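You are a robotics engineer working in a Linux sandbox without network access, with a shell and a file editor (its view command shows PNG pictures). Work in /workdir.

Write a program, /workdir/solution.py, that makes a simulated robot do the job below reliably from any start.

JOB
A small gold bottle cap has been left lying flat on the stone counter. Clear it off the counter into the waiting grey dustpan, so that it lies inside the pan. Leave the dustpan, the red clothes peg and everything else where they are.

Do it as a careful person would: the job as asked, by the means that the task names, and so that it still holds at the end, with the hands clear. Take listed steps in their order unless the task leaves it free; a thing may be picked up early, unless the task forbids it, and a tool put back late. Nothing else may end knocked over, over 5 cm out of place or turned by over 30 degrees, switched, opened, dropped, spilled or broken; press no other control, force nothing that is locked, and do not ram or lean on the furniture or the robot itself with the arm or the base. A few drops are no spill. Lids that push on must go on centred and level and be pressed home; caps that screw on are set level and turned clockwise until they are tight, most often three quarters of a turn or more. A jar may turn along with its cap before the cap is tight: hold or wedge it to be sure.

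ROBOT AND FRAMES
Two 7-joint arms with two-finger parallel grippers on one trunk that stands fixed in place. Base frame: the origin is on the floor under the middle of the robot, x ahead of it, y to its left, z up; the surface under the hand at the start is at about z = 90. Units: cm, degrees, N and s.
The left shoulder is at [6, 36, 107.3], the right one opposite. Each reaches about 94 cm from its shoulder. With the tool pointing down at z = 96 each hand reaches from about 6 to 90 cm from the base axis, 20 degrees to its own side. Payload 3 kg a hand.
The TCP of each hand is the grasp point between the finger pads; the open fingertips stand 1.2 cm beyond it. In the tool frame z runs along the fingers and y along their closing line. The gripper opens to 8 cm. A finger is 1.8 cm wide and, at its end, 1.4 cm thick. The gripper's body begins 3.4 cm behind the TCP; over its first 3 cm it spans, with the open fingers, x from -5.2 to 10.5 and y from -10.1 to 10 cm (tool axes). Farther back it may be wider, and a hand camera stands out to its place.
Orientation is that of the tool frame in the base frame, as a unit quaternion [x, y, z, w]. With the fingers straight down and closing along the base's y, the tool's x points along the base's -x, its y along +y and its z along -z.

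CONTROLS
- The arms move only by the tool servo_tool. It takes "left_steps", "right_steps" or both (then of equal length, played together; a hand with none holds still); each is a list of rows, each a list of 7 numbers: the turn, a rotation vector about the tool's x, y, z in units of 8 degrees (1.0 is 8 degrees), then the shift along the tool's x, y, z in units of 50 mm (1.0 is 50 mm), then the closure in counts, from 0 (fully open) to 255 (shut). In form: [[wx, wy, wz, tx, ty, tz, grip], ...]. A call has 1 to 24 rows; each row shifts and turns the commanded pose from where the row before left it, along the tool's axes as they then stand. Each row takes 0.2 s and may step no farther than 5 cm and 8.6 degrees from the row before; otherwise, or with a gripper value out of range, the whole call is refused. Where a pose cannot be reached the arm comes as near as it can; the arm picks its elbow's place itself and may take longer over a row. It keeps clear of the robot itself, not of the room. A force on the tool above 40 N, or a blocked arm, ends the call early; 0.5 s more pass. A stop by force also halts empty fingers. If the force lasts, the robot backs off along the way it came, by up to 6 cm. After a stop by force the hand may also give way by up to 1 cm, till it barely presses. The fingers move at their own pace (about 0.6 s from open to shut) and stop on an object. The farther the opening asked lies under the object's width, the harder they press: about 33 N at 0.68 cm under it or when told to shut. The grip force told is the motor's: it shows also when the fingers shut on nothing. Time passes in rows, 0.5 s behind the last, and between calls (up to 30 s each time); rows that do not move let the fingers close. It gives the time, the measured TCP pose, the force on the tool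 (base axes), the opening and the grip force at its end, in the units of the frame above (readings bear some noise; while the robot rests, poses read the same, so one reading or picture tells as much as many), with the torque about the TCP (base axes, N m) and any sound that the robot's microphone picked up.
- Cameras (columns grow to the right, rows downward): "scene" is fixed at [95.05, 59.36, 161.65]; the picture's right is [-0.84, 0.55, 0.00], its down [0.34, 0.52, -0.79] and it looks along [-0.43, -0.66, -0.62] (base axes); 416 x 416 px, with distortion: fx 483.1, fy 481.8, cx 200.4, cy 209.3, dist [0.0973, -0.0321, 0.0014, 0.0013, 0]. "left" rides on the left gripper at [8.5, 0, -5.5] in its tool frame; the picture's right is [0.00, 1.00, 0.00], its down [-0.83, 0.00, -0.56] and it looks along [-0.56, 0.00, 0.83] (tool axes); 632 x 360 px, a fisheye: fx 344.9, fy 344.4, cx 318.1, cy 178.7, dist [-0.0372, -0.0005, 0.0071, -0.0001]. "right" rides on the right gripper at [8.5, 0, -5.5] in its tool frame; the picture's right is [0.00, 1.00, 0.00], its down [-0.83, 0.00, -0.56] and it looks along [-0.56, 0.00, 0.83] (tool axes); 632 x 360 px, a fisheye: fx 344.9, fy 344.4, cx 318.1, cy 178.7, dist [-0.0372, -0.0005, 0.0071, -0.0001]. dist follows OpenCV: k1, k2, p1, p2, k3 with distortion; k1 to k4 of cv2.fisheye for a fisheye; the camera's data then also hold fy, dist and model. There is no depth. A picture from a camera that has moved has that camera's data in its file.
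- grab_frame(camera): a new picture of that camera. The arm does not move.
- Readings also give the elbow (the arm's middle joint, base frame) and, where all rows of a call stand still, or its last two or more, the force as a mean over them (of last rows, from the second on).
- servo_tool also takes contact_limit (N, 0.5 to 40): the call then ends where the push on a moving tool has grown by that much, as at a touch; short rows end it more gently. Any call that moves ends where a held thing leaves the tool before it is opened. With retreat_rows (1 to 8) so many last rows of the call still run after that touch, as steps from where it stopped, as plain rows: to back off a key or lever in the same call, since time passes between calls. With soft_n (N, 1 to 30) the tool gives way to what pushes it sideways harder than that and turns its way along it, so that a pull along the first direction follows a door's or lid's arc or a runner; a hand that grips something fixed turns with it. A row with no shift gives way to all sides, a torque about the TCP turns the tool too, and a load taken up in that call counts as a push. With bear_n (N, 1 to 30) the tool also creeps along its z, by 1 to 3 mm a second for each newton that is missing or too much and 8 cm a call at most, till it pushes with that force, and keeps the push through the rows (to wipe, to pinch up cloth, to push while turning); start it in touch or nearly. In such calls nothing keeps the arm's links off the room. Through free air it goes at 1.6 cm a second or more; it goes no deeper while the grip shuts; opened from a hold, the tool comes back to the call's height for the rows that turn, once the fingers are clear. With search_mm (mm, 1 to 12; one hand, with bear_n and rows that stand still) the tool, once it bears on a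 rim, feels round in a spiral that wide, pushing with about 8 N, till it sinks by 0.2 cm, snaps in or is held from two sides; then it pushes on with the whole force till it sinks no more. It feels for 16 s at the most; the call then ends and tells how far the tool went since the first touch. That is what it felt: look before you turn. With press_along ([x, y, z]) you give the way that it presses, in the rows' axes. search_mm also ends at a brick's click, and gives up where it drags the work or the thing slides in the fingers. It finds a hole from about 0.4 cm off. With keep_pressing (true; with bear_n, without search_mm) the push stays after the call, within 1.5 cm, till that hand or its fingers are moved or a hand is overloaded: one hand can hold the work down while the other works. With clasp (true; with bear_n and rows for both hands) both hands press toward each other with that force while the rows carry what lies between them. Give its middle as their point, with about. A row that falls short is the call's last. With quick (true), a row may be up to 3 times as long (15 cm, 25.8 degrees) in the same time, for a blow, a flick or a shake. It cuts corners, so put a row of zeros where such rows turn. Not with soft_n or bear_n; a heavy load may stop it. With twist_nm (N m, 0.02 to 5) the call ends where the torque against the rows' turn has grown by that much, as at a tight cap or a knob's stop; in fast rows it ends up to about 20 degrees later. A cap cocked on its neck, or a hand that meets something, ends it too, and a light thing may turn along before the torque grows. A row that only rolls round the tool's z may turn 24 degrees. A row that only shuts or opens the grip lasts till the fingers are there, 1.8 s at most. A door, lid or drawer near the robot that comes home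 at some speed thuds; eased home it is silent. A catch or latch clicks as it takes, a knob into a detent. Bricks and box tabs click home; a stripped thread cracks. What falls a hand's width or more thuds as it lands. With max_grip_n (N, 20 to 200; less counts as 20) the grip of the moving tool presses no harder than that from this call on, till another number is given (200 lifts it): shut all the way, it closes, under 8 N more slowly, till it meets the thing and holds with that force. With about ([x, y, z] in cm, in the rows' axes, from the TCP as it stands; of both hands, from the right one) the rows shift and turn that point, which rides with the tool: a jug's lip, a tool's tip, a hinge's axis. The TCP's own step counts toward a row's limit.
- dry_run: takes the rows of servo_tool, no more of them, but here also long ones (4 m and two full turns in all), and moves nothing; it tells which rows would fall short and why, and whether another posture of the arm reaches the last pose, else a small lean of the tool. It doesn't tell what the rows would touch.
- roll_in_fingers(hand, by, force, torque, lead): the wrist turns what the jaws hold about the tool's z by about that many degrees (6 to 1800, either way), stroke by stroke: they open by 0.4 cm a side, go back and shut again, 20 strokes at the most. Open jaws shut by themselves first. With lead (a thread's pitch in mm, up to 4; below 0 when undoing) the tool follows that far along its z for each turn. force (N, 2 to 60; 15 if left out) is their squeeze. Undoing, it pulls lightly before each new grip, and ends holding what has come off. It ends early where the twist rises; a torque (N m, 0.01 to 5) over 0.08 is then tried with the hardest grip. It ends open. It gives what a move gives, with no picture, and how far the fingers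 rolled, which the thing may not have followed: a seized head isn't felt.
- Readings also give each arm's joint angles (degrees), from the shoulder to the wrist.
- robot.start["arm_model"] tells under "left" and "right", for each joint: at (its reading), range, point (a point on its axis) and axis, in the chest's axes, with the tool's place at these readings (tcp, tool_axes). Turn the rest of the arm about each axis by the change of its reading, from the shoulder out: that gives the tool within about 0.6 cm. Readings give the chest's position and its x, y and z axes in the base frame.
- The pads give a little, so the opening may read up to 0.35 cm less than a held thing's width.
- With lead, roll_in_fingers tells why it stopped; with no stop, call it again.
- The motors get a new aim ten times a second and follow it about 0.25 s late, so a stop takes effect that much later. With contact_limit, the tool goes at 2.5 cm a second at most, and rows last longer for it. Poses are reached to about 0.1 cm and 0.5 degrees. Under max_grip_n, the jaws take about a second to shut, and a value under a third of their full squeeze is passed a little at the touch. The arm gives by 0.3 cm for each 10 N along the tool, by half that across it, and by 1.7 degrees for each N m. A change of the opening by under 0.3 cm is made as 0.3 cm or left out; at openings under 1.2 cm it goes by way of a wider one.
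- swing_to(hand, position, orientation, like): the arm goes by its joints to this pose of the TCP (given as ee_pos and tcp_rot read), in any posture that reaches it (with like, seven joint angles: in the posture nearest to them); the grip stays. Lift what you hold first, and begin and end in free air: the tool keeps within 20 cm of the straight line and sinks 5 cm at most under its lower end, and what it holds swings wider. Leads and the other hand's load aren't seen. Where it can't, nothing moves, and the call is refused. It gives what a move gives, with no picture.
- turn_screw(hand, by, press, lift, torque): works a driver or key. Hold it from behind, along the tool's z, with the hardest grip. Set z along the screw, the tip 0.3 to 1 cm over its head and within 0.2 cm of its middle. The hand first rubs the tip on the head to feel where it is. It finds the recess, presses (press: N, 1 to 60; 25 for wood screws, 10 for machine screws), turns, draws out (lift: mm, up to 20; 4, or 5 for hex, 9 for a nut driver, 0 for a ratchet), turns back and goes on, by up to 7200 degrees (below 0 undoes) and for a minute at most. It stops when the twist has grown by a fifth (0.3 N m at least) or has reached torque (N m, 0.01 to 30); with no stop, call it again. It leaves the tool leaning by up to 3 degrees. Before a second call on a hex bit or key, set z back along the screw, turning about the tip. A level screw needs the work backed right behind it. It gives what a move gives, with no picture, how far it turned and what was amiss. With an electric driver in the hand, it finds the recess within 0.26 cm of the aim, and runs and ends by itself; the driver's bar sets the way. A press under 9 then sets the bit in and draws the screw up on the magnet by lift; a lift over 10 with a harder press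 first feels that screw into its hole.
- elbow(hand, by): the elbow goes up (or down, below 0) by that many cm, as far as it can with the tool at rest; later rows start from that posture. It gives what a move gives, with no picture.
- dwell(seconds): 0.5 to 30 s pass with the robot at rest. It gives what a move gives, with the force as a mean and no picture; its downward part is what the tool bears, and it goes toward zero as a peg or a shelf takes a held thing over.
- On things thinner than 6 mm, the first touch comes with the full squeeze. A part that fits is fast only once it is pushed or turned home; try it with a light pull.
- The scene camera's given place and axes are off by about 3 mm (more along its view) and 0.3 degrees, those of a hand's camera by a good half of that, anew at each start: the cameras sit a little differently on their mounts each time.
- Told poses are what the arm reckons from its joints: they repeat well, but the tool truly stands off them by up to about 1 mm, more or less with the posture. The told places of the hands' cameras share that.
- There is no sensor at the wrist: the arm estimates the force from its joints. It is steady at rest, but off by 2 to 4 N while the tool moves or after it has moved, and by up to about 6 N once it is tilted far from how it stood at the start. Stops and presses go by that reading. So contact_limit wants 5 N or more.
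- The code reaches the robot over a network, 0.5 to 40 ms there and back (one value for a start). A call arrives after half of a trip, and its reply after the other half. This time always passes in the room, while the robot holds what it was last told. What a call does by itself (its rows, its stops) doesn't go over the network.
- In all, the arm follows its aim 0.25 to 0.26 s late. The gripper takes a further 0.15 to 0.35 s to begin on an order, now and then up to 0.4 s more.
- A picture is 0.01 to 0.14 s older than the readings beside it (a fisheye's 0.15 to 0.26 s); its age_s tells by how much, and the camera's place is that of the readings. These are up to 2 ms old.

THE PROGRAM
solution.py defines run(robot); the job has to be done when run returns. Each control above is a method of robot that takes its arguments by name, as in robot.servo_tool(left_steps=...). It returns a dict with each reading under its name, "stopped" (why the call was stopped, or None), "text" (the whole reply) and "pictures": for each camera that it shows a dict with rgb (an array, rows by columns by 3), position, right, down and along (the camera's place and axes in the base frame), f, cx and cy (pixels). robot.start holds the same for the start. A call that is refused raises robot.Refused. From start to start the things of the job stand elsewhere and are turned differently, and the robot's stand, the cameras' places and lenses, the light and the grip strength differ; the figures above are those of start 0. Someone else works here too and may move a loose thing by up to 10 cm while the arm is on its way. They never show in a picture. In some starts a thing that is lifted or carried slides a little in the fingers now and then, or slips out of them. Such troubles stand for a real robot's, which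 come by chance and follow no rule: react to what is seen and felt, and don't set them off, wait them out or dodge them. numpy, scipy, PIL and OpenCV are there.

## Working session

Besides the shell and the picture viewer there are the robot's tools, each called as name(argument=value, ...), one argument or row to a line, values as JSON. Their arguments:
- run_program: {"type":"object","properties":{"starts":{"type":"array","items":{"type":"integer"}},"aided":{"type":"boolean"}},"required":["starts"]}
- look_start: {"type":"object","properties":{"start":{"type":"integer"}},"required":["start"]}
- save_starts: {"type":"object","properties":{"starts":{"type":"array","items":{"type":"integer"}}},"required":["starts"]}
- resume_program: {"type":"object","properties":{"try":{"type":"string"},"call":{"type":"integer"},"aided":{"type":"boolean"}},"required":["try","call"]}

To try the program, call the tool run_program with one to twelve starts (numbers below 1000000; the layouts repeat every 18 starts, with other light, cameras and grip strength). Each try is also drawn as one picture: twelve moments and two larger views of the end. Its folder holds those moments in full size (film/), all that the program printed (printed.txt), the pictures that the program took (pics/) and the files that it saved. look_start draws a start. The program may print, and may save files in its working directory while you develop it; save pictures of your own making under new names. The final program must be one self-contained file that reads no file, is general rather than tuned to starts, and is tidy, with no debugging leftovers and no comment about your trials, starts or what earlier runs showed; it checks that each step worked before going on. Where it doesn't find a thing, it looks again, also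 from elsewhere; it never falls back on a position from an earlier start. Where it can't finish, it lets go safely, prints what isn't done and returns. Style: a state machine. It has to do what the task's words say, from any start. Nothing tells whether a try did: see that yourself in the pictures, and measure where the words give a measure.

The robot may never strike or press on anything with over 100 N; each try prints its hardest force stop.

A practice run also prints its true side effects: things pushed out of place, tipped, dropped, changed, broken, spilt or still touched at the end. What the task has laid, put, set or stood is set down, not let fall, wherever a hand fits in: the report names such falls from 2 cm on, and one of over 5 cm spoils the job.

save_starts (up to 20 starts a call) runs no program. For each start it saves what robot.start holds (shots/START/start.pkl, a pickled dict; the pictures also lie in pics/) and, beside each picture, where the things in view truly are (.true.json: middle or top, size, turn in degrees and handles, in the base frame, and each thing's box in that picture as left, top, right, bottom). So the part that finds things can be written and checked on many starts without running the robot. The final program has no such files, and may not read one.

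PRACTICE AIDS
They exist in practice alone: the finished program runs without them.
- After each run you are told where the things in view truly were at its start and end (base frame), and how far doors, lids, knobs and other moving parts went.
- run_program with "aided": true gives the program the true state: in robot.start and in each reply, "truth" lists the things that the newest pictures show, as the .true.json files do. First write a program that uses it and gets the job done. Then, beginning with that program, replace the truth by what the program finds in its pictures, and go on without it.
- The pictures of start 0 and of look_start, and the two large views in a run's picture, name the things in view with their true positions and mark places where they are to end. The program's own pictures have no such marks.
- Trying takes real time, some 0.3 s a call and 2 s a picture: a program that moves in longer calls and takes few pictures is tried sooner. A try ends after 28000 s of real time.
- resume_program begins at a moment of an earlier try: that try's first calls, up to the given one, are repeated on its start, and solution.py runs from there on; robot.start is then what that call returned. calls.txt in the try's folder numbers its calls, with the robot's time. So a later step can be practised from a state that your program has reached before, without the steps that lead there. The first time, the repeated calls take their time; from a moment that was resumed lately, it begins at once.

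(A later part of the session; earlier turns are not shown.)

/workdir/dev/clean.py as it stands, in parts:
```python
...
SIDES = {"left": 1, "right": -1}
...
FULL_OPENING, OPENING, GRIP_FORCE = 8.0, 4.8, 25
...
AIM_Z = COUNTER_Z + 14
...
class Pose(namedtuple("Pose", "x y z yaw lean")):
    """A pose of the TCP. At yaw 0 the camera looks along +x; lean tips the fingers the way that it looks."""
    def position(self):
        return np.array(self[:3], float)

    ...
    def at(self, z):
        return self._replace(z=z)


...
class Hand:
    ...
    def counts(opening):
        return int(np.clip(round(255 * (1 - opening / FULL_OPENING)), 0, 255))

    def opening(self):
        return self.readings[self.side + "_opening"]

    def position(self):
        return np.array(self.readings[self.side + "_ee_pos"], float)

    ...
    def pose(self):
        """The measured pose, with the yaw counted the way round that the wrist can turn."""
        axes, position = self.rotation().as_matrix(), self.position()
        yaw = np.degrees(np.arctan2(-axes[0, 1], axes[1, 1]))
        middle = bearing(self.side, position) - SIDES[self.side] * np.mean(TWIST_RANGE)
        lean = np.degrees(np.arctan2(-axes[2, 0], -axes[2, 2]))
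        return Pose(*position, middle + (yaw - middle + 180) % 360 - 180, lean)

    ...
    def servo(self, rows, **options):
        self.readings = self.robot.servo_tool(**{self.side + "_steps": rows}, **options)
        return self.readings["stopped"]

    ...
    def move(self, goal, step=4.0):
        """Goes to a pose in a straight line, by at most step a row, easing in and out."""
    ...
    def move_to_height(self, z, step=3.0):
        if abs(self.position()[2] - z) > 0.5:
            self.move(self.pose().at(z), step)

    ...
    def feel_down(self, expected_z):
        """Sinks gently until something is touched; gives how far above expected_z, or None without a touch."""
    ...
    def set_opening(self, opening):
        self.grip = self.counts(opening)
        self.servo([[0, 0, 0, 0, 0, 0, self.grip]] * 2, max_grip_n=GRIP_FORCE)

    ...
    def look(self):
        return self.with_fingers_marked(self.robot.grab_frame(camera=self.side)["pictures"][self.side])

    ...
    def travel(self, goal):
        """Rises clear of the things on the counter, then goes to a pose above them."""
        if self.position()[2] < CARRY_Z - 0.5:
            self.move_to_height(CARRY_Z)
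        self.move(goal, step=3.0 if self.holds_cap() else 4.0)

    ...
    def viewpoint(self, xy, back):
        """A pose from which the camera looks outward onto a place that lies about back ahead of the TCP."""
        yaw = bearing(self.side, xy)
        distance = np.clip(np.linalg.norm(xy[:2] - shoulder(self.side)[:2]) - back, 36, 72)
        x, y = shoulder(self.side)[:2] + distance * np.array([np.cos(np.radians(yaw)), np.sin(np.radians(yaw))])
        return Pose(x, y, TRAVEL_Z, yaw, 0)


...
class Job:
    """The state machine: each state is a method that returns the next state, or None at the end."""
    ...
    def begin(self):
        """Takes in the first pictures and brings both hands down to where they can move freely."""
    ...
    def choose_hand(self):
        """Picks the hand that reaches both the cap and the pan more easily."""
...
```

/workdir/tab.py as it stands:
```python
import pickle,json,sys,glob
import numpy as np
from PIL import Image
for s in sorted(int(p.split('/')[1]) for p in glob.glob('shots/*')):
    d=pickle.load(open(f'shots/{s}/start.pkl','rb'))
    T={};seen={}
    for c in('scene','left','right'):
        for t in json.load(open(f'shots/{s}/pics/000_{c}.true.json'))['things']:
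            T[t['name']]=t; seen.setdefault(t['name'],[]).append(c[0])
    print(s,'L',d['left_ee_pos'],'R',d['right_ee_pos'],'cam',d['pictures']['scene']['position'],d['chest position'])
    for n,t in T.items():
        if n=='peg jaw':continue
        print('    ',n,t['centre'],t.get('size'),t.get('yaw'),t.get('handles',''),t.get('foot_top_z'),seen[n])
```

```bash
cd /workdir && cat > dev/probe_grip2.txt <<'EOF'


def run(robot):
    np.set_printoptions(precision=2, suppress=True)
    job = Job(robot)
    job.begin(); job.choose_hand()
    h = job.hand; side = h.side
    def cap():
        return [t for t in h.readings.get("truth") or [] if t["name"] == "crown cap"]
    h.travel(h.viewpoint(job.cap, back=0).at(AIM_Z)); h.look()
    h.readings = robot.dwell(seconds=0.5)
    home = np.array(cap()[0]["centre"][:2])
    yaw = h.pose().yaw
    h.grip = h.counts(OPENING)
    for bear, force in VARIANTS * 3:
        for k in range(3):
            c = np.array(cap()[0]["centre"][:2])
            base = Pose(*c, 91.2, yaw, 0)
            h.move(base.at(93.0))
            if np.linalg.norm(np.array(cap()[0]["centre"][:2]) - c) < .3: break
        h.feel_down(base.z)
        z0 = h.position()[2]
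        h.grip = 255
        h.servo([[0, 0, 0, 0, 0, 0, 255]] * 2, max_grip_n=force, **({"bear_n": bear} if bear else {}))
        msg = f"bear {bear} force {force}: z {z0} -> {h.position()[2]} o={h.opening()} g={h.readings[side+'_grasp_force']}"
        t0 = h.readings["time"]
        try:
            h.move(base.at(base.z + 2), step=1.0); msg += f" lift o={h.opening()}"
            h.move(base._replace(z=base.z + 2.5, yaw=base.yaw - 60 * SIDES[side], x=base.x + 4), step=3.0)
            h.move(Pose(*home, base.z + 1.5, yaw, 0), step=3.0); msg += f" back o={h.opening()} tilt={cap()[0]['tilt']}"
            h.feel_down(base.z); msg += f" down o={h.opening()}"
        except Stopped as s:
            msg += f" SLIP after {h.readings['time'] - t0:.1f} {str(s)[30:70]}"
        print(msg)
        h.set_opening(OPENING)
        h.move_to_height(94)

VARIANTS = [(5, 20), (5, 25), (5, 200)]
EOF
cat dev/clean.py dev/probe_grip2.txt > solution.py
```

```text
(no output)
```

run_program(
  starts=[0,2,3,4,5,6],
  aided=true,
)

```text
start 0: the program ran to its end; ended at 145 s after 80 calls; force stops 0; side effects: none; picture: runs/009_start0/film.png
truly, at the start (base frame, cm): crown cap middle [39.0, -11.7, 90.3], turned 90.0 degrees; dustpan middle [70.5, 13.8, 93.2], turned 7.0 degrees; peg jaw middle [39.5, 17.2, 90.5], turned to -0.0 degrees (shut 0.0, open 18.0); clothes peg middle [40.6, 17.0, 90.5], turned -90.0 degrees
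truly, at the end (base frame, cm): crown cap middle [39.0, -11.8, 90.3], turned 80.0 degrees; dustpan middle [70.5, 13.8, 93.2], turned 7.0 degrees; peg jaw middle [39.5, 17.2, 90.5], turned to -0.0 degrees (shut 0.0, open 18.0); clothes peg middle [40.6, 17.0, 90.5], turned -90.0 degrees
truly, parts that move: peg jaw turns from 0 (shut) to 18 (open) degrees: -0 at the start, -0 to -0 on the way, -0 at the end
bear 5 force 20: z 91.24 -> 91.24 o=3.13 g=19.0 lift o=3.13 back o=3.13 tilt=0 down o=3.13
bear 5 force 25: z 91.26 -> 91.46 o=3.0 g=20.0 SLIP after 1.1 the held thing left the tool; the comman
bear 5 force 200: z 91.23 -> 91.23 o=3.1 g=32.6 lift o=3.1 back o=3.1 tilt=1 down o=3.1
bear 5 force 20: z 91.25 -> 91.25 o=3.13 g=18.0 lift o=3.13 back o=3.13 tilt=0 down o=3.13
bear 5 force 25: z 91.24 -> 91.24 o=3.13 g=23.1 lift o=3.13 SLIP after 2.8 the held thing left the tool; the comman
bear 5 force 200: z 91.23 -> 91.49 o=2.97 g=33.3 SLIP after 0.9 the held thing left the tool; the comman
bear 5 force 20: z 91.24 -> 91.23 o=3.13 g=18.3 lift o=3.13 back o=3.13 tilt=0 down o=3.13
bear 5 force 25: z 91.23 -> 91.23 o=3.13 g=22.7 lift o=3.13 back o=3.13 tilt=0 down o=3.13
bear 5 force 200: z 91.24 -> 91.47 o=2.97 g=33.3 SLIP after 0.8 the held thing left the tool; the comman

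start 2: the program ran to its end; ended at 151 s after 79 calls; force stops 0; side effects: none; picture: runs/009_start2/film.png
truly, at the start (base frame, cm): crown cap middle [48.7, 11.2, 90.3], turned -172.0 degrees; dustpan middle [83.0, -7.8, 93.2], turned 94.0 degrees; clothes peg middle [45.9, 23.0, 90.5], turned -90.0 degrees; peg jaw middle [44.8, 23.2, 90.5], turned to -0.0 degrees (shut 0.0, open 18.0); wiping cloth middle [66.4, 50.0, 90.1], its own corners [[61.6, 60.1, 90.1], [61.4, 40.2, 90.1], [61.9, 40.0, 90.3], [61.7, 59.9, 90.4]], 53% lying open; milk jug middle [75.7, 49.0, 96.0], turned 0.0 degrees
truly, at the end (base frame, cm): crown cap middle [48.7, 11.1, 90.3], turned 137.0 degrees; dustpan middle [83.0, -7.8, 93.2], turned 94.0 degrees; clothes peg middle [45.9, 23.0, 90.5], turned -90.0 degrees; peg jaw middle [44.8, 23.2, 90.5], turned to -0.0 degrees (shut 0.0, open 18.0); wiping cloth middle [66.4, 50.0, 90.1], its own corners [[61.6, 60.1, 90.1], [61.4, 40.2, 90.1], [61.9, 40.0, 90.3], [61.7, 59.9, 90.4]], 53% lying open
truly, parts that move: peg jaw turns from 0 (shut) to 18 (open) degrees: -0 at the start, -0 to -0 on the way, -0 at the end
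bear 5 force 20: z 91.22 -> 91.21 o=3.14 g=18.7 SLIP after 1.0 the held thing left the tool; the comman
bear 5 force 25: z 91.23 -> 91.22 o=3.13 g=23.6 lift o=3.13 back o=3.13 tilt=0 down o=3.13
bear 5 force 200: z 91.2 -> 91.22 o=3.1 g=39.0 lift o=3.1 back o=3.1 tilt=0 down o=3.1
bear 5 force 20: z 91.2 -> 91.19 o=3.14 g=18.7 lift o=3.14 SLIP after 5.8 the held thing left the tool; the comman
bear 5 force 25: z 91.2 -> 91.2 o=3.13 g=23.4 lift o=3.13 back o=3.13 tilt=0 down o=3.13
bear 5 force 200: z 91.24 -> 91.29 o=3.06 g=38.8 lift o=3.05 SLIP after 3.6  the held thing left the tool; the comma
bear 5 force 20: z 91.22 -> 91.21 o=3.14 g=18.8 lift o=3.14 back o=3.14 tilt=0 down o=3.14
bear 5 force 25: z 91.23 -> 91.24 o=3.12 g=23.1 SLIP after 1.7 the held thing left the tool; the comman
bear 5 force 200: z 91.22 -> 91.21 o=3.08 g=39.2 lift o=3.08 back o=3.08 tilt=0 down o=3.08

start 3: the program ran to its end; ended at 173 s after 89 calls; force stops 0; side effects: none; picture: runs/009_start3/film.png
truly, at the start (base frame, cm): crown cap middle [38.7, -5.2, 90.3], turned 167.0 degrees; dustpan middle [68.6, 7.8, 93.2], turned 11.0 degrees; peg jaw middle [34.5, 12.0, 90.5], turned to -0.0 degrees (shut 0.0, open 18.0); clothes peg middle [35.6, 11.8, 90.5], turned -90.0 degrees
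truly, at the end (base frame, cm): crown cap middle [38.7, -5.2, 90.3], turned 166.0 degrees; dustpan middle [68.6, 7.8, 93.2], turned 11.0 degrees; clothes peg middle [35.6, 11.8, 90.5], turned -90.0 degrees; peg jaw middle [34.5, 12.0, 90.5], turned to -0.0 degrees (shut 0.0, open 18.0)
truly, parts that move: peg jaw turns from 0 (shut) to 18 (open) degrees: -0 at the start, -0 to -0 on the way, -0 at the end
bear 5 force 20: z 91.29 -> 91.29 o=3.13 g=19.9 lift o=3.13 back o=3.13 tilt=0 down o=3.13
bear 5 force 25: z 91.29 -> 91.28 o=3.13 g=24.1 lift o=3.13 back o=3.13 tilt=2 down o=3.13
bear 5 force 200: z 91.29 -> 91.28 o=3.06 g=40.7 lift o=3.06 back o=3.06 tilt=1 down o=3.06
bear 5 force 20: z 91.29 -> 91.29 o=3.13 g=19.0 lift o=3.13 back o=3.13 tilt=0 down o=3.13
bear 5 force 25: z 91.3 -> 91.29 o=3.13 g=23.9 lift o=3.13 back o=3.13 tilt=1 down o=3.13
bear 5 force 200: z 91.3 -> 91.28 o=3.06 g=40.8 lift o=3.06 back o=3.06 tilt=1 down o=3.06
bear 5 force 20: z 91.26 -> 91.25 o=3.13 g=19.8 lift o=3.13 back o=3.13 tilt=0 down o=3.13
bear 5 force 25: z 91.28 -> 91.27 o=3.13 g=24.4 lift o=3.13 back o=3.13 tilt=1 down o=3.13
bear 5 force 200: z 91.27 -> 91.27 o=3.06 g=41.1 lift o=3.06 back o=3.06 tilt=1 down o=3.06

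start 4: the program ran to its end; ended at 174 s after 90 calls; force stops 0; side effects: none; picture: runs/009_start4/film.png
truly, at the start (base frame, cm): crown cap middle [39.7, 15.2, 90.3], turned -154.0 degrees; dustpan middle [65.9, -15.4, 93.2], turned -178.0 degrees; peg jaw middle [44.5, 18.4, 90.5], turned to -0.0 degrees (shut 0.0, open 18.0); clothes peg middle [45.6, 18.2, 90.5], turned -90.0 degrees
truly, at the end (base frame, cm): crown cap middle [39.8, 15.2, 90.3], turned -152.0 degrees; dustpan middle [65.9, -15.4, 93.2], turned -178.0 degrees; peg jaw middle [44.5, 18.4, 90.5], turned to -0.0 degrees (shut 0.0, open 18.0); clothes peg middle [45.6, 18.2, 90.5], turned -90.0 degrees; wiping cloth middle [61.4, 55.0, 90.1], its own corners [[56.6, 65.1, 90.1], [56.4, 45.3, 90.1], [56.9, 45.0, 90.3], [56.7, 64.9, 90.4]], 53% lying open
truly, parts that move: peg jaw turns from 0 (shut) to 18 (open) degrees: -0 at the start, -0 to -0 on the way, -0 at the end
bear 5 force 20: z 91.22 -> 91.22 o=3.14 g=18.7 lift o=3.14 back o=3.14 tilt=0 down o=3.14
bear 5 force 25: z 91.24 -> 91.23 o=3.12 g=23.9 lift o=3.12 back o=3.12 tilt=0 down o=3.12
bear 5 force 200: z 91.24 -> 91.23 o=3.12 g=30.8 lift o=3.12 back o=3.12 tilt=0 down o=3.12
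bear 5 force 20: z 91.22 -> 91.22 o=3.14 g=18.4 lift o=3.14 back o=3.14 tilt=0 down o=3.14
bear 5 force 25: z 91.23 -> 91.23 o=3.14 g=24.5 lift o=3.14 back o=3.14 tilt=0 down o=3.14
bear 5 force 200: z 91.24 -> 91.24 o=3.12 g=31.0 lift o=3.12 back o=3.12 tilt=0 down o=3.12
bear 5 force 20: z 91.24 -> 91.24 o=3.14 g=18.2 lift o=3.14 back o=3.14 tilt=0 down o=3.14
bear 5 force 25: z 91.24 -> 91.24 o=3.14 g=24.0 lift o=3.14 back o=3.14 tilt=0 down o=3.14
bear 5 force 200: z 91.23 -> 91.23 o=3.12 g=31.4 lift o=3.12 back o=3.12 tilt=0 down o=3.12

start 5: the program ran to its end; ended at 170 s after 91 calls; force stops 0; side effects: none; picture: runs/009_start5/film.png
truly, at the start (base frame, cm): crown cap middle [33.3, -6.2, 90.3], turned 132.0 degrees; dustpan middle [74.1, -6.1, 93.2], turned 104.0 degrees; peg jaw middle [38.5, 18.2, 90.5], turned to -0.0 degrees (shut 0.0, open 18.0); clothes peg middle [39.6, 18.0, 90.5], turned -90.0 degrees
truly, at the end (base frame, cm): crown cap middle [33.3, -6.3, 90.3], turned 131.0 degrees; dustpan middle [74.1, -6.1, 93.2], turned 104.0 degrees; peg jaw middle [38.5, 18.2, 90.5], turned to -0.0 degrees (shut 0.0, open 18.0); clothes peg middle [39.6, 18.0, 90.5], turned -90.0 degrees; wiping cloth middle [51.4, 45.0, 90.1], its own corners [[46.6, 55.1, 90.1], [46.4, 35.3, 90.1], [46.9, 35.0, 90.3], [46.7, 54.9, 90.4]], 53% lying open; milk jug middle [60.7, 44.0, 96.0], turned 0.0 degrees; strawberry middle [57.5, 61.4, 91.7], turned -91.0 degrees; fruit dish middle [59.0, 61.0, 92.1], turned -90.0 degrees; strawberry middle [60.7, 61.0, 92.0], turned -90.0 degrees
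truly, parts that move: peg jaw turns from 0 (shut) to 18 (open) degrees: -0 at the start, -0 to -0 on the way, -0 at the end
bear 5 force 20: z 91.26 -> 91.26 o=3.13 g=20.9 lift o=3.13 back o=3.13 tilt=1 down o=3.13
bear 5 force 25: z 91.27 -> 91.26 o=3.12 g=21.0 lift o=3.12 back o=3.12 tilt=0 down o=3.12
bear 5 force 200: z 91.24 -> 91.24 o=3.13 g=20.9 lift o=3.13 back o=3.13 tilt=0 down o=3.13
bear 5 force 20: z 91.25 -> 91.25 o=3.13 g=21.5 lift o=3.13 back o=3.13 tilt=0 down o=3.13
bear 5 force 25: z 91.25 -> 91.25 o=3.13 g=20.3 lift o=3.13 back o=3.13 tilt=0 down o=3.13
bear 5 force 200: z 91.25 -> 91.24 o=3.13 g=21.4 lift o=3.13 back o=3.13 tilt=0 down o=3.13
bear 5 force 20: z 91.24 -> 91.24 o=3.13 g=20.6 lift o=3.13 back o=3.13 tilt=1 down o=3.13
bear 5 force 25: z 91.24 -> 91.25 o=3.12 g=21.0 lift o=3.12 back o=3.12 tilt=1 down o=3.12
bear 5 force 200: z 91.26 -> 91.25 o=3.12 g=21.0 lift o=3.12 back o=3.12 tilt=1 down o=3.12

start 6: the program ran to its end; ended at 176 s after 89 calls; force stops 0; side effects: none; picture: runs/009_start6/film.png
truly, at the start (base frame, cm): crown cap middle [43.6, -13.0, 90.3], turned -160.0 degrees; dustpan middle [69.1, -10.5, 93.2], turned 138.0 degrees; peg jaw middle [39.5, -4.1, 90.5], turned to -0.0 degrees (shut 0.0, open 18.0); clothes peg middle [40.6, -4.3, 90.5], turned -90.0 degrees
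truly, at the end (base frame, cm): crown cap middle [43.6, -13.0, 90.3], turned -157.0 degrees; dustpan middle [69.1, -10.5, 93.2], turned 138.0 degrees; clothes peg middle [40.6, -4.3, 90.5], turned -90.0 degrees; peg jaw middle [39.5, -4.1, 90.5], turned to -0.0 degrees (shut 0.0, open 18.0); wiping cloth middle [56.4, 35.0, 90.1], its own corners [[51.6, 45.1, 90.1], [51.4, 25.3, 90.1], [51.9, 25.0, 90.3], [51.7, 44.9, 90.4]], 53% lying open; strawberry middle [62.5, 51.4, 91.7], turned -91.0 degrees; fruit dish middle [64.0, 51.0, 92.1], turned -90.0 degrees; strawberry middle [65.7, 51.0, 92.0], turned -90.0 degrees; milk jug middle [65.7, 34.0, 96.0], turned 0.0 degrees; pestle middle [62.0, 68.0, 97.0], turned -90.0 degrees
truly, parts that move: peg jaw turns from 0 (shut) to 18 (open) degrees: -0 at the start, -0 to -0 on the way, -0 at the end
bear 5 force 20: z 91.16 -> 91.16 o=3.13 g=17.5 lift o=3.13 back o=3.13 tilt=0 down o=3.13
bear 5 force 25: z 91.18 -> 91.17 o=3.13 g=25.1 lift o=3.13 back o=3.13 tilt=1 down o=3.13
bear 5 force 200: z 91.17 -> 91.16 o=3.1 g=36.0 lift o=3.1 back o=3.1 tilt=0 down o=3.1
bear 5 force 20: z 91.16 -> 91.16 o=3.13 g=17.5 lift o=3.13 back o=3.13 tilt=1 down o=3.13
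bear 5 force 25: z 91.16 -> 91.16 o=3.13 g=24.0 lift o=3.13 back o=3.13 tilt=1 down o=3.13
bear 5 force 200: z 91.16 -> 91.17 o=3.1 g=36.7 lift o=3.1 back o=3.1 tilt=0 down o=3.1
bear 5 force 20: z 91.15 -> 91.15 o=3.13 g=17.0 lift o=3.13 back o=3.13 tilt=0 down o=3.13
bear 5 force 25: z 91.18 -> 91.18 o=3.08 g=23.0 lift o=3.08 back o=3.08 tilt=1 down o=3.08
bear 5 force 200: z 91.18 -> 91.18 o=3.05 g=36.1 lift o=3.05 back o=3.05 tilt=1 down o=3.05
```

```bash
cd /workdir && for d in runs/009_*; do echo $d; cat $d/printed.txt; done
```

```text
runs/009_start0
bear 5 force 20: z 91.24 -> 91.24 o=3.13 g=19.0 lift o=3.13 back o=3.13 tilt=0 down o=3.13
bear 5 force 25: z 91.26 -> 91.46 o=3.0 g=20.0 SLIP after 1.1 the held thing left the tool; the comman
bear 5 force 200: z 91.23 -> 91.23 o=3.1 g=32.6 lift o=3.1 back o=3.1 tilt=1 down o=3.1
bear 5 force 20: z 91.25 -> 91.25 o=3.13 g=18.0 lift o=3.13 back o=3.13 tilt=0 down o=3.13
bear 5 force 25: z 91.24 -> 91.24 o=3.13 g=23.1 lift o=3.13 SLIP after 2.8 the held thing left the tool; the comman
bear 5 force 200: z 91.23 -> 91.49 o=2.97 g=33.3 SLIP after 0.9 the held thing left the tool; the comman
bear 5 force 20: z 91.24 -> 91.23 o=3.13 g=18.3 lift o=3.13 back o=3.13 tilt=0 down o=3.13
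bear 5 force 25: z 91.23 -> 91.23 o=3.13 g=22.7 lift o=3.13 back o=3.13 tilt=0 down o=3.13
bear 5 force 200: z 91.24 -> 91.47 o=2.97 g=33.3 SLIP after 0.8 the held thing left the tool; the comman
runs/009_start2
bear 5 force 20: z 91.22 -> 91.21 o=3.14 g=18.7 SLIP after 1.0 the held thing left the tool; the comman
bear 5 force 25: z 91.23 -> 91.22 o=3.13 g=23.6 lift o=3.13 back o=3.13 tilt=0 down o=3.13
bear 5 force 200: z 91.2 -> 91.22 o=3.1 g=39.0 lift o=3.1 back o=3.1 tilt=0 down o=3.1
bear 5 force 20: z 91.2 -> 91.19 o=3.14 g=18.7 lift o=3.14 SLIP after 5.8 the held thing left the tool; the comman
bear 5 force 25: z 91.2 -> 91.2 o=3.13 g=23.4 lift o=3.13 back o=3.13 tilt=0 down o=3.13
bear 5 force 200: z 91.24 -> 91.29 o=3.06 g=38.8 lift o=3.05 SLIP after 3.6  the held thing left the tool; the comma
bear 5 force 20: z 91.22 -> 91.21 o=3.14 g=18.8 lift o=3.14 back o=3.14 tilt=0 down o=3.14
bear 5 force 25: z 91.23 -> 91.24 o=3.12 g=23.1 SLIP after 1.7 the held thing left the tool; the comman
bear 5 force 200: z 91.22 -> 91.21 o=3.08 g=39.2 lift o=3.08 back o=3.08 tilt=0 down o=3.08
runs/009_start3
bear 5 force 20: z 91.29 -> 91.29 o=3.13 g=19.9 lift o=3.13 back o=3.13 tilt=0 down o=3.13
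bear 5 force 25: z 91.29 -> 91.28 o=3.13 g=24.1 lift o=3.13 back o=3.13 tilt=2 down o=3.13
bear 5 force 200: z 91.29 -> 91.28 o=3.06 g=40.7 lift o=3.06 back o=3.06 tilt=1 down o=3.06
bear 5 force 20: z 91.29 -> 91.29 o=3.13 g=19.0 lift o=3.13 back o=3.13 tilt=0 down o=3.13
bear 5 force 25: z 91.3 -> 91.29 o=3.13 g=23.9 lift o=3.13 back o=3.13 tilt=1 down o=3.13
bear 5 force 200: z 91.3 -> 91.28 o=3.06 g=40.8 lift o=3.06 back o=3.06 tilt=1 down o=3.06
bear 5 force 20: z 91.26 -> 91.25 o=3.13 g=19.8 lift o=3.13 back o=3.13 tilt=0 down o=3.13
bear 5 force 25: z 91.28 -> 91.27 o=3.13 g=24.4 lift o=3.13 back o=3.13 tilt=1 down o=3.13
bear 5 force 200: z 91.27 -> 91.27 o=3.06 g=41.1 lift o=3.06 back o=3.06 tilt=1 down o=3.06
runs/009_start4
bear 5 force 20: z 91.22 -> 91.22 o=3.14 g=18.7 lift o=3.14 back o=3.14 tilt=0 down o=3.14
bear 5 force 25: z 91.24 -> 91.23 o=3.12 g=23.9 lift o=3.12 back o=3.12 tilt=0 down o=3.12
bear 5 force 200: z 91.24 -> 91.23 o=3.12 g=30.8 lift o=3.12 back o=3.12 tilt=0 down o=3.12
bear 5 force 20: z 91.22 -> 91.22 o=3.14 g=18.4 lift o=3.14 back o=3.14 tilt=0 down o=3.14
bear 5 force 25: z 91.23 -> 91.23 o=3.14 g=24.5 lift o=3.14 back o=3.14 tilt=0 down o=3.14
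bear 5 force 200: z 91.24 -> 91.24 o=3.12 g=31.0 lift o=3.12 back o=3.12 tilt=0 down o=3.12
bear 5 force 20: z 91.24 -> 91.24 o=3.14 g=18.2 lift o=3.14 back o=3.14 tilt=0 down o=3.14
bear 5 force 25: z 91.24 -> 91.24 o=3.14 g=24.0 lift o=3.14 back o=3.14 tilt=0 down o=3.14
bear 5 force 200: z 91.23 -> 91.23 o=3.12 g=31.4 lift o=3.12 back o=3.12 tilt=0 down o=3.12
runs/009_start5
bear 5 force 20: z 91.26 -> 91.26 o=3.13 g=20.9 lift o=3.13 back o=3.13 tilt=1 down o=3.13
bear 5 force 25: z 91.27 -> 91.26 o=3.12 g=21.0 lift o=3.12 back o=3.12 tilt=0 down o=3.12
bear 5 force 200: z 91.24 -> 91.24 o=3.13 g=20.9 lift o=3.13 back o=3.13 tilt=0 down o=3.13
bear 5 force 20: z 91.25 -> 91.25 o=3.13 g=21.5 lift o=3.13 back o=3.13 tilt=0 down o=3.13
bear 5 force 25: z 91.25 -> 91.25 o=3.13 g=20.3 lift o=3.13 back o=3.13 tilt=0 down o=3.13
bear 5 force 200: z 91.25 -> 91.24 o=3.13 g=21.4 lift o=3.13 back o=3.13 tilt=0 down o=3.13
bear 5 force 20: z 91.24 -> 91.24 o=3.13 g=20.6 lift o=3.13 back o=3.13 tilt=1 down o=3.13
bear 5 force 25: z 91.24 -> 91.25 o=3.12 g=21.0 lift o=3.12 back o=3.12 tilt=1 down o=3.12
bear 5 force 200: z 91.26 -> 91.25 o=3.12 g=21.0 lift o=3.12 back o=3.12 tilt=1 down o=3.12
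runs/009_start6
bear 5 force 20: z 91.16 -> 91.16 o=3.13 g=17.5 lift o=3.13 back o=3.13 tilt=0 down o=3.13
bear 5 force 25: z 91.18 -> 91.17 o=3.13 g=25.1 lift o=3.13 back o=3.13 tilt=1 down o=3.13
bear 5 force 200: z 91.17 -> 91.16 o=3.1 g=36.0 lift o=3.1 back o=3.1 tilt=0 down o=3.1
bear 5 force 20: z 91.16 -> 91.16 o=3.13 g=17.5 lift o=3.13 back o=3.13 tilt=1 down o=3.13
bear 5 force 25: z 91.16 -> 91.16 o=3.13 g=24.0 lift o=3.13 back o=3.13 tilt=1 down o=3.13
bear 5 force 200: z 91.16 -> 91.17 o=3.1 g=36.7 lift o=3.1 back o=3.1 tilt=0 down o=3.1
bear 5 force 20: z 91.15 -> 91.15 o=3.13 g=17.0 lift o=3.13 back o=3.13 tilt=0 down o=3.13
bear 5 force 25: z 91.18 -> 91.18 o=3.08 g=23.0 lift o=3.08 back o=3.08 tilt=1 down o=3.08
bear 5 force 200: z 91.18 -> 91.18 o=3.05 g=36.1 lift o=3.05 back o=3.05 tilt=1 down o=3.05
```

```bash
cd /workdir && cat runs/006_start2/calls.txt | tr '\n' ';'; ls runs/006_start2/pics | grep png; cat dev/common.py dev/dbg.py dev/mos.py; cat dev/eval2.py dev/eval3.py; python3 tab.py | head -40
```

```text
1 1.9 s servo_tool;2 3.9 s servo_tool;3 7.1 s servo_tool;4 7.2 s dry_run;5 7.2 s dry_run;6 9.5 s servo_tool;7 9.6 s grab_frame;8 9.9 s grab_frame;9 10.1 s dry_run;10 13.5 s servo_tool;11 16.8 s servo_tool;12 18.4 s servo_tool;13 18.4 s grab_frame;14 22.9 s servo_tool;15 23.0 s grab_frame;16 23.8 s servo_tool;17 25.6 s servo_tool;18 27.7 s servo_tool;19 27.9 s dry_run;20 30.9 s servo_tool;21 30.9 s grab_frame;22 36.2 s servo_tool;23 36.2 s grab_frame;24 36.3 s grab_frame;25 36.5 s dry_run;26 38.4 s servo_tool;27 40.0 s dwell;28 41.3 s servo_tool;29 42.5 s servo_tool;30 42.5 s grab_frame;31 42.6 s grab_frame;000_left.png
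000_right.png
000_scene.png
008_left.png
009_scene.png
015_left.png
018_left.png
025_left.png
028_left.png
029_scene.png
036_left.png
037_scene.png
import pickle,json,glob
import numpy as np, cv2
def load(s):
    d=pickle.load(open(f'/workdir/shots/{s}/start.pkl','rb'))
    T={}
    for c in('scene','left','right'):
        for t in json.load(open(f'/workdir/shots/{s}/pics/000_{c}.true.json'))['things']: T[t['name']]=t
    return d,T
def project(p,P):
    P=np.asarray(P,float)
    d=P-np.asarray(p['position'])
    x=d@np.asarray(p['right']);y=d@np.asarray(p['down']);z=d@np.asarray(p['along'])
    k=p['dist']
    if p['model']=='fisheye':
        r=np.hypot(x,y)+1e-9;t=np.arctan2(r,z);t2=t*t
        s=t*(1+t2*(k[0]+t2*(k[1]+t2*(k[2]+t2*k[3]))))/r
        a,b=x*s,y*s
    else:
        x=x/z;y=y/z;r2=x*x+y*y;s=1+r2*(k[0]+r2*(k[1]+r2*k[4]))
        a=x*s+2*k[2]*x*y+k[3]*(r2+2*x*x);b=y*s+k[2]*(r2+2*y*y)+2*k[3]*x*y
    return np.stack([p['f']*a+p['cx'],p['fy']*b+p['cy']],-1)
def rays(p,uv):
    uv=np.asarray(uv,float).reshape(-1,1,2)
    K=np.array([[p['f'],0,p['cx']],[0,p['fy'],p['cy']],[0,0,1.]])
    D=np.asarray(p['dist'],float)
    n=(cv2.fisheye.undistortPoints(uv,K,D) if p['model']=='fisheye' else cv2.undistortPoints(uv,K,D)).reshape(-1,2)
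    r=n[:,:1]*np.asarray(p['right'])+n[:,1:]*np.asarray(p['down'])+np.asarray(p['along'])
    return r/np.linalg.norm(r,axis=1,keepdims=True)
def panworld(t,Q):
    Q=np.asarray(Q,float);a=np.radians(t['yaw']);c,s=np.cos(a),np.sin(a)
    return np.stack([t['centre'][0]+c*Q[...,0]-s*Q[...,1],t['centre'][1]+s*Q[...,0]+c*Q[...,1],90+Q[...,2]],-1)
def loadpic(f):
    p=json.load(open(f[:-4]+'.json'))
    for k in('position','right','down','along','dist'):p[k]=np.array(p[k],float)
    p['rgb']=cv2.imread(f)[...,::-1].copy();return p
import sys;sys.path.insert(0,'/workdir')
from common import load
import numpy as np
from solution import *
class R: pass
def explain(view,pan):
    e=pan_edges(view,pan);st=edge_steps(view,np.array([pan]),e,.4)[0]
    return ' '.join(f"{n}:{e.lengths[(e.names==n)&np.isfinite(st)].sum():.0f}cm/{np.nanmedian(st[e.names==n]):.2f}" for n in sorted(set(e.names)))+f' smooth={floor_is_smooth(view,pan)} sup={pan_support(view,pan,True):.0f}/{pan_support(view,pan,False):.0f}'
if __name__=='__main__':
  for s,c in[(3,'scene'),(75,'scene'),(3,'right'),(41,'left')]:
    d,T=load(s);P=T['dustpan'];r=R();r.start=d;p=d['pictures'][c]
    if c!='scene':p=Hand(r,c).with_fingers_marked(p)
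    v=TopView(p);tp=Pan(*P['centre'][:2],P['yaw']);print(s,c,tp)
    print(' true-init',np.round(fit_pan(v,tp),1),explain(v,fit_pan(v,tp)))
    for g in lip_guesses(v):
        if np.linalg.norm(g.middle()-tp.middle())<8: print('  ',np.round(g,1),np.round(fit_pan(v,g),1),explain(v,fit_pan(v,g)))
import sys,glob,os
from PIL import Image,ImageDraw
fs=sys.argv[2:];cols=int(sys.argv[1])
ims=[Image.open(f) for f in fs];w=max(i.width for i in ims);h=max(i.height for i in ims)
W=Image.new('RGB',(w*cols,h*((len(ims)+cols-1)//cols)))
for k,(f,i) in enumerate(zip(fs,ims)):
    W.paste(i,(w*(k%cols),h*(k//cols)));ImageDraw.Draw(W).text((w*(k%cols)+3,h*(k//cols)+3),f[-40:],fill=(0,255,0))
W.save('/tmp/m.png')
import sys;sys.path.insert(0,'/workdir')
from common import load
import numpy as np,time
from solution import *
class R: pass
errs=[];tt=[]
for s in range(78):
    d,T=load(s);P=T['dustpan'];r=R();r.start=d
    tp=Pan(*P['centre'][:2],P['yaw']);got=[];caps=[]
    for c,p in d['pictures'].items():
        if c!='scene':p=Hand(r,c).with_fingers_marked(p)
        t=time.time();f=find_pan(p);tt.append(time.time()-t)
        cs=find_caps(p)
        for x in cs:
            if np.linalg.norm(x.xy-T['crown cap']['centre'][:2])>2.2:print('FALSE CAP',s,c,x)
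            else:caps.append(c)
        if f:
            e=tp.to_local(f.pan.middle())-[PAN_MIDDLE,0,PAN_FLOOR];a=(f.pan.yaw-tp.yaw+180)%360-180
            got.append(c);errs.append((c=='scene',e[0],e[1],a,f.support))
            if np.hypot(e[0],e[1])>1.5 or abs(a)>2.5:print('BAD',s,c,e,a,f.support)
    if len(got)<2 or 'scene' not in got or not caps:print(s,got,caps)
errs=np.array(errs)
for k in(1,0):
    e=errs[errs[:,0]==k,1:];print(len(e),e.mean(0).round(2),e.std(0).round(2),np.abs(e).max(0).round(2))
print(np.mean(tt),np.max(tt))
import sys;sys.path.insert(0,'/workdir')
from common import load
import numpy as np,time
from solution import *
for s in range(18):
    d,T=load(s);P=T['dustpan'];pan=Pan(*P['centre'][:2],P['yaw']);cap=np.array(T['crown cap']['centre'][:2])
    o=f'{s:2d} '
    t=time.time()
    for side in SIDES:
        g=plan_grasps(side,cap,90,pan.crest());p=plan_placings(side,pan)
        o+=f' | {side} g={g[0].cost if g else -1:.1f} '
        if p:
            q=p[0].pose;l=pan.to_local(q.position())
            o+=f'p={p[0].cost:.1f} uv=({l[0]:.1f},{l[1]:.1f}) yaw={q.yaw:.0f} rel={(q.yaw-pan.yaw+180)%360-180:.0f} lean={q.lean} gap={clearance(q.position()[None],q.rotation(),pan.crest())[0]:.1f}'
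    print(o,f'{time.time()-t:.1f}s')
0 L [31.43, 11.79, 127.56] R [54.09, -17.69, 123.12] cam [ 95.05  59.36 161.65] [0.0, 0.0, 107.29]
     crown cap [39.0, -11.7, 90.3] [3.3, 3.3, 0.6] 90.0  [90.0, 90.6] ['s', 'l', 'r']
     dustpan [70.5, 13.8, 93.2] [34.3, 24.5, 6.4] 7.0 [[58.7, 12.3, 94.9]] [90.0, 96.4] ['s', 'l', 'r']
     clothes peg [40.6, 17.0, 90.5] [7.2, 0.9, 1.0] -90.0  [90.0, 91.0] ['s', 'l', 'r']
1 L [62.01, 15.56, 117.92] R [41.79, -31.88, 120.47] cam [100.38 -33.3  170.91] [-0.01, 0.01, 107.3]
     crown cap [35.7, -15.5, 90.3] [3.3, 3.3, 0.6] -134.0  [90.0, 90.6] ['s', 'l', 'r']
     dustpan [60.6, -3.0, 93.2] [34.3, 24.5, 6.4] 126.0 [[67.5, -12.6, 94.9]] [90.0, 96.4] ['s', 'l', 'r']
     milk jug [60.7, 39.0, 96.0] [13.7, 8.6, 12.0] 0.0  [90.0, 102.0] ['s', 'l', 'r']
     clothes peg [35.6, 16.0, 90.5] [7.2, 0.9, 1.0] -90.0  [90.0, 91.0] ['s', 'l', 'r']
     wiping cloth [51.4, 40.0, 90.1] None None  None ['s', 'l', 'r']
2 L [49.45, 30.67, 119.51] R [50.38, -13.02, 125.91] cam [132.23 -19.51 163.99] [-0.01, 0.01, 107.31]
     crown cap [48.7, 11.2, 90.3] [3.3, 3.3, 0.6] -172.0  [90.0, 90.6] ['s', 'l', 'r']
     dustpan [83.0, -7.8, 93.2] [34.3, 24.5, 6.4] 94.0 [[83.7, -19.6, 94.9]] [90.0, 96.4] ['s', 'l', 'r']
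     clothes peg [45.9, 23.0, 90.5] [7.2, 0.9, 1.0] -90.0  [90.0, 91.0] ['s', 'l', 'r']
     wiping cloth [66.4, 50.0, 90.1] None None  None ['s', 'l', 'r']
     milk jug [75.7, 49.0, 96.0] [13.7, 8.6, 12.0] 0.0  [90.0, 102.0] ['s', 'l', 'r']
3 L [29.91, 15.33, 128.26] R [51.5, -17.44, 121.54] cam [ 85.55  64.54 158.12] [-0.01, -0.02, 107.31]
     crown cap [38.7, -5.2, 90.3] [3.3, 3.3, 0.6] 167.0  [90.0, 90.6] ['s', 'l', 'r']
     dustpan [68.6, 7.8, 93.2] [34.3, 24.5, 6.4] 11.0 [[57.0, 5.6, 94.9]] [90.0, 96.4] ['s', 'l', 'r']
     clothes peg [35.6, 11.8, 90.5] [7.2, 0.9, 1.0] -90.0  [90.0, 91.0] ['s', 'l', 'r']
4 L [38.47, 14.32, 126.94] R [59.07, -26.49, 125.55] cam [121.6  -15.19 159.36] [0.01, -0.0, 107.3]
     crown cap [39.7, 15.2, 90.3] [3.3, 3.3, 0.6] -154.0  [90.0, 90.6] ['s', 'l', 'r']
     dustpan [65.9, -15.4, 93.2] [34.3, 24.5, 6.4] -178.0 [[77.7, -15.1, 94.9]] [90.0, 96.4] ['s', 'l', 'r']
     clothes peg [45.6, 18.2, 90.5] [7.2, 0.9, 1.0] -90.0  [90.0, 91.0] ['s', 'l', 'r']
5 L [32.61, 8.17, 120.9] R [57.37, -37.44, 119.04] cam [108.39 -55.26 162.49] [-0.0, 0.01, 107.29]
     crown cap [33.3, -6.2, 90.3] [3.3, 3.3, 0.6] 132.0  [90.0, 90.6] ['s', 'l', 'r']
     dustpan [74.1, -6.1, 93.2] [34.3, 24.5, 6.4] 104.0 [[77.0, -17.6, 94.9]] [90.0, 96.4] ['s', 'l', 'r']
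     clothes peg [39.6, 18.0, 90.5] [7.2, 0.9, 1.0] -90.0  [90.0, 91.0] ['s', 'l', 'r']
6 L [33.31, 4.31, 127.57] R [53.5, -33.89, 122.23] cam [150.41 -51.14 175.32] [-0.02, -0.0, 107.3]
     crown cap [43.6, -13.0, 90.3] [3.3, 3.3, 0.6] -160.0  [90.0, 90.6] ['s', 'l', 'r']
     dustpan [69.1, -10.5, 93.2] [34.3, 24.5, 6.4] 138.0 [[77.9, -18.5, 94.9]] [90.0, 96.4] ['s', 'l', 'r']
     clothes peg [40.6, -4.3, 90.5] [7.2, 0.9, 1.0] -90.0  [90.0, 91.0] ['s', 'l', 'r']
7 L [38.41, 14.55, 123.52] R [50.36, -24.01, 127.51] cam [105.81 -46.62 176.94] [-0.0, -0.0, 107.29]
     crown cap [40.6, 2.0, 90.3] [3.3, 3.3, 0.6] -82.0  [90.0, 90.6] ['s', 'l', 'r']
     dustpan [77.6, -4.0, 93.2] [34.3, 24.5, 6.4] 138.0 [[86.4, -12.0, 94.9]] [90.0, 96.4] ['s', 'l', 'r']
     clothes peg [48.9, 13.0, 90.5] [7.2, 0.9, 1.0] -90.0  [90.0, 91.0] ['s', 'l', 'r']
8 L [48.48, -1.75, 119.23] R [44.48, -39.87, 127.86] cam [135.73 -69.04 182.98] [-0.0, 0.0, 107.3]
     crown cap [36.3, -12.7, 90.3] [3.3, 3.3, 0.6] 42.0  [90.0, 90.6] ['s', 'l', 'r']
     dustpan [64.2, -27.1, 93.2] [34.3, 24.5, 6.4] 167.0 [[75.8, -29.9, 94.9]] [90.0, 96.4] ['s', 'l', 'r']
     clothes peg [40.6, 3.9, 90.5] [7.2, 0.9, 1.0] -90.0  [90.0, 91.0] ['s', 'l', 'r']Traceback (most recent call last):
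  File "/workdir/tab.py", line 13, in <module>
    print('    ',n,t['centre'],t.get('size'),t.get('yaw'),t.get('handles',''),t.get('foot_top_z'),seen[n])
    ~~~~~^^^^^^^^^^^^^^^^^^^^^^^^^^^^^^^^^^^^^^^^^^^^^^^^^^^^^^^^^^^^^^^^^^^^^^^^^^^^^^^^^^^^^^^^^^^^^^^^^
BrokenPipeError: [Errno 32] Broken pipe
```

View /workdir/runs/006_start2/film.png

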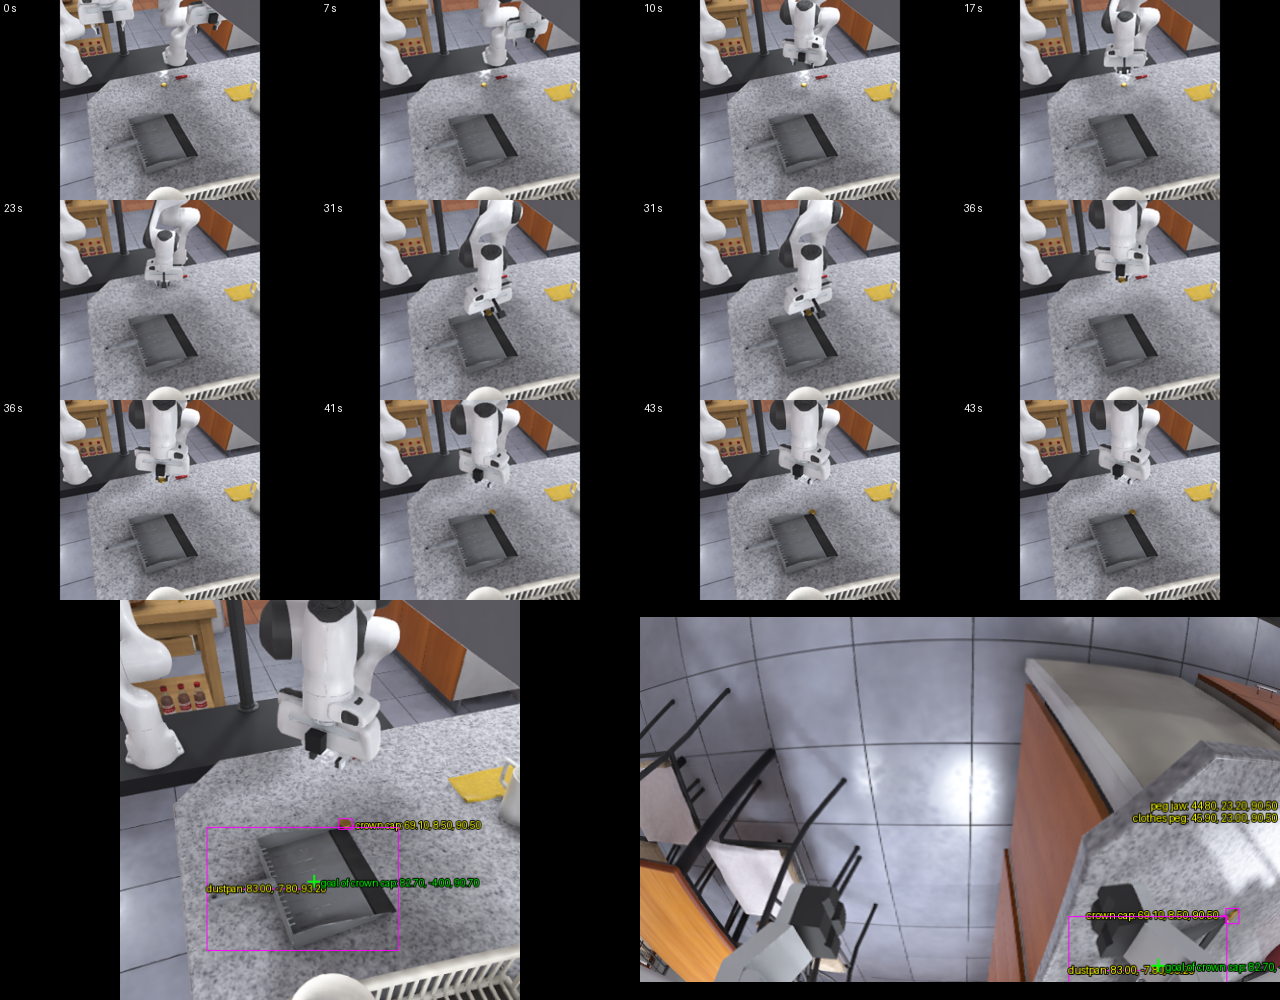

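```bash
cd /workdir && python3 dev/mos.py 2 runs/006_start2/pics/025_left.png runs/006_start2/pics/036_left.png runs/006_start3/pics/0{3,4}*_left.png; ls runs/006_start3/pics/*.png; cat runs/006_start4/calls.txt | tr '\n' ';'
```

```text
runs/006_start3/pics/000_left.png
runs/006_start3/pics/000_right.png
runs/006_start3/pics/000_scene.png
runs/006_start3/pics/008_left.png
runs/006_start3/pics/009_scene.png
runs/006_start3/pics/014_left.png
runs/006_start3/pics/018_left.png
runs/006_start3/pics/019_scene.png
runs/006_start3/pics/023_left.png
runs/006_start3/pics/024_scene.png
runs/006_start3/pics/029_left.png
runs/006_start3/pics/031_left.png
runs/006_start3/pics/039_left.png
runs/006_start3/pics/042_left.png
runs/006_start3/pics/051_left.png
1 2.4 s servo_tool;2 4.3 s servo_tool;3 7.5 s servo_tool;4 7.5 s dry_run;5 7.5 s dry_run;6 10.8 s servo_tool;7 10.8 s grab_frame;8 11.2 s grab_frame;9 11.4 s dry_run;10 13.9 s servo_tool;11 15.4 s servo_tool;12 15.4 s grab_frame;13 19.8 s servo_tool;14 19.8 s grab_frame;15 20.6 s servo_tool;16 22.1 s servo_tool;17 24.2 s servo_tool;18 24.5 s dry_run;19 28.0 s servo_tool;20 28.0 s grab_frame;21 28.5 s dry_run;22 29.6 s servo_tool;23 29.6 s grab_frame;24 31.4 s servo_tool;25 35.7 s servo_tool;26 36.4 s servo_tool;27 37.7 s servo_tool;28 39.4 s servo_tool;29 41.1 s servo_tool;30 41.1 s grab_frame;
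```

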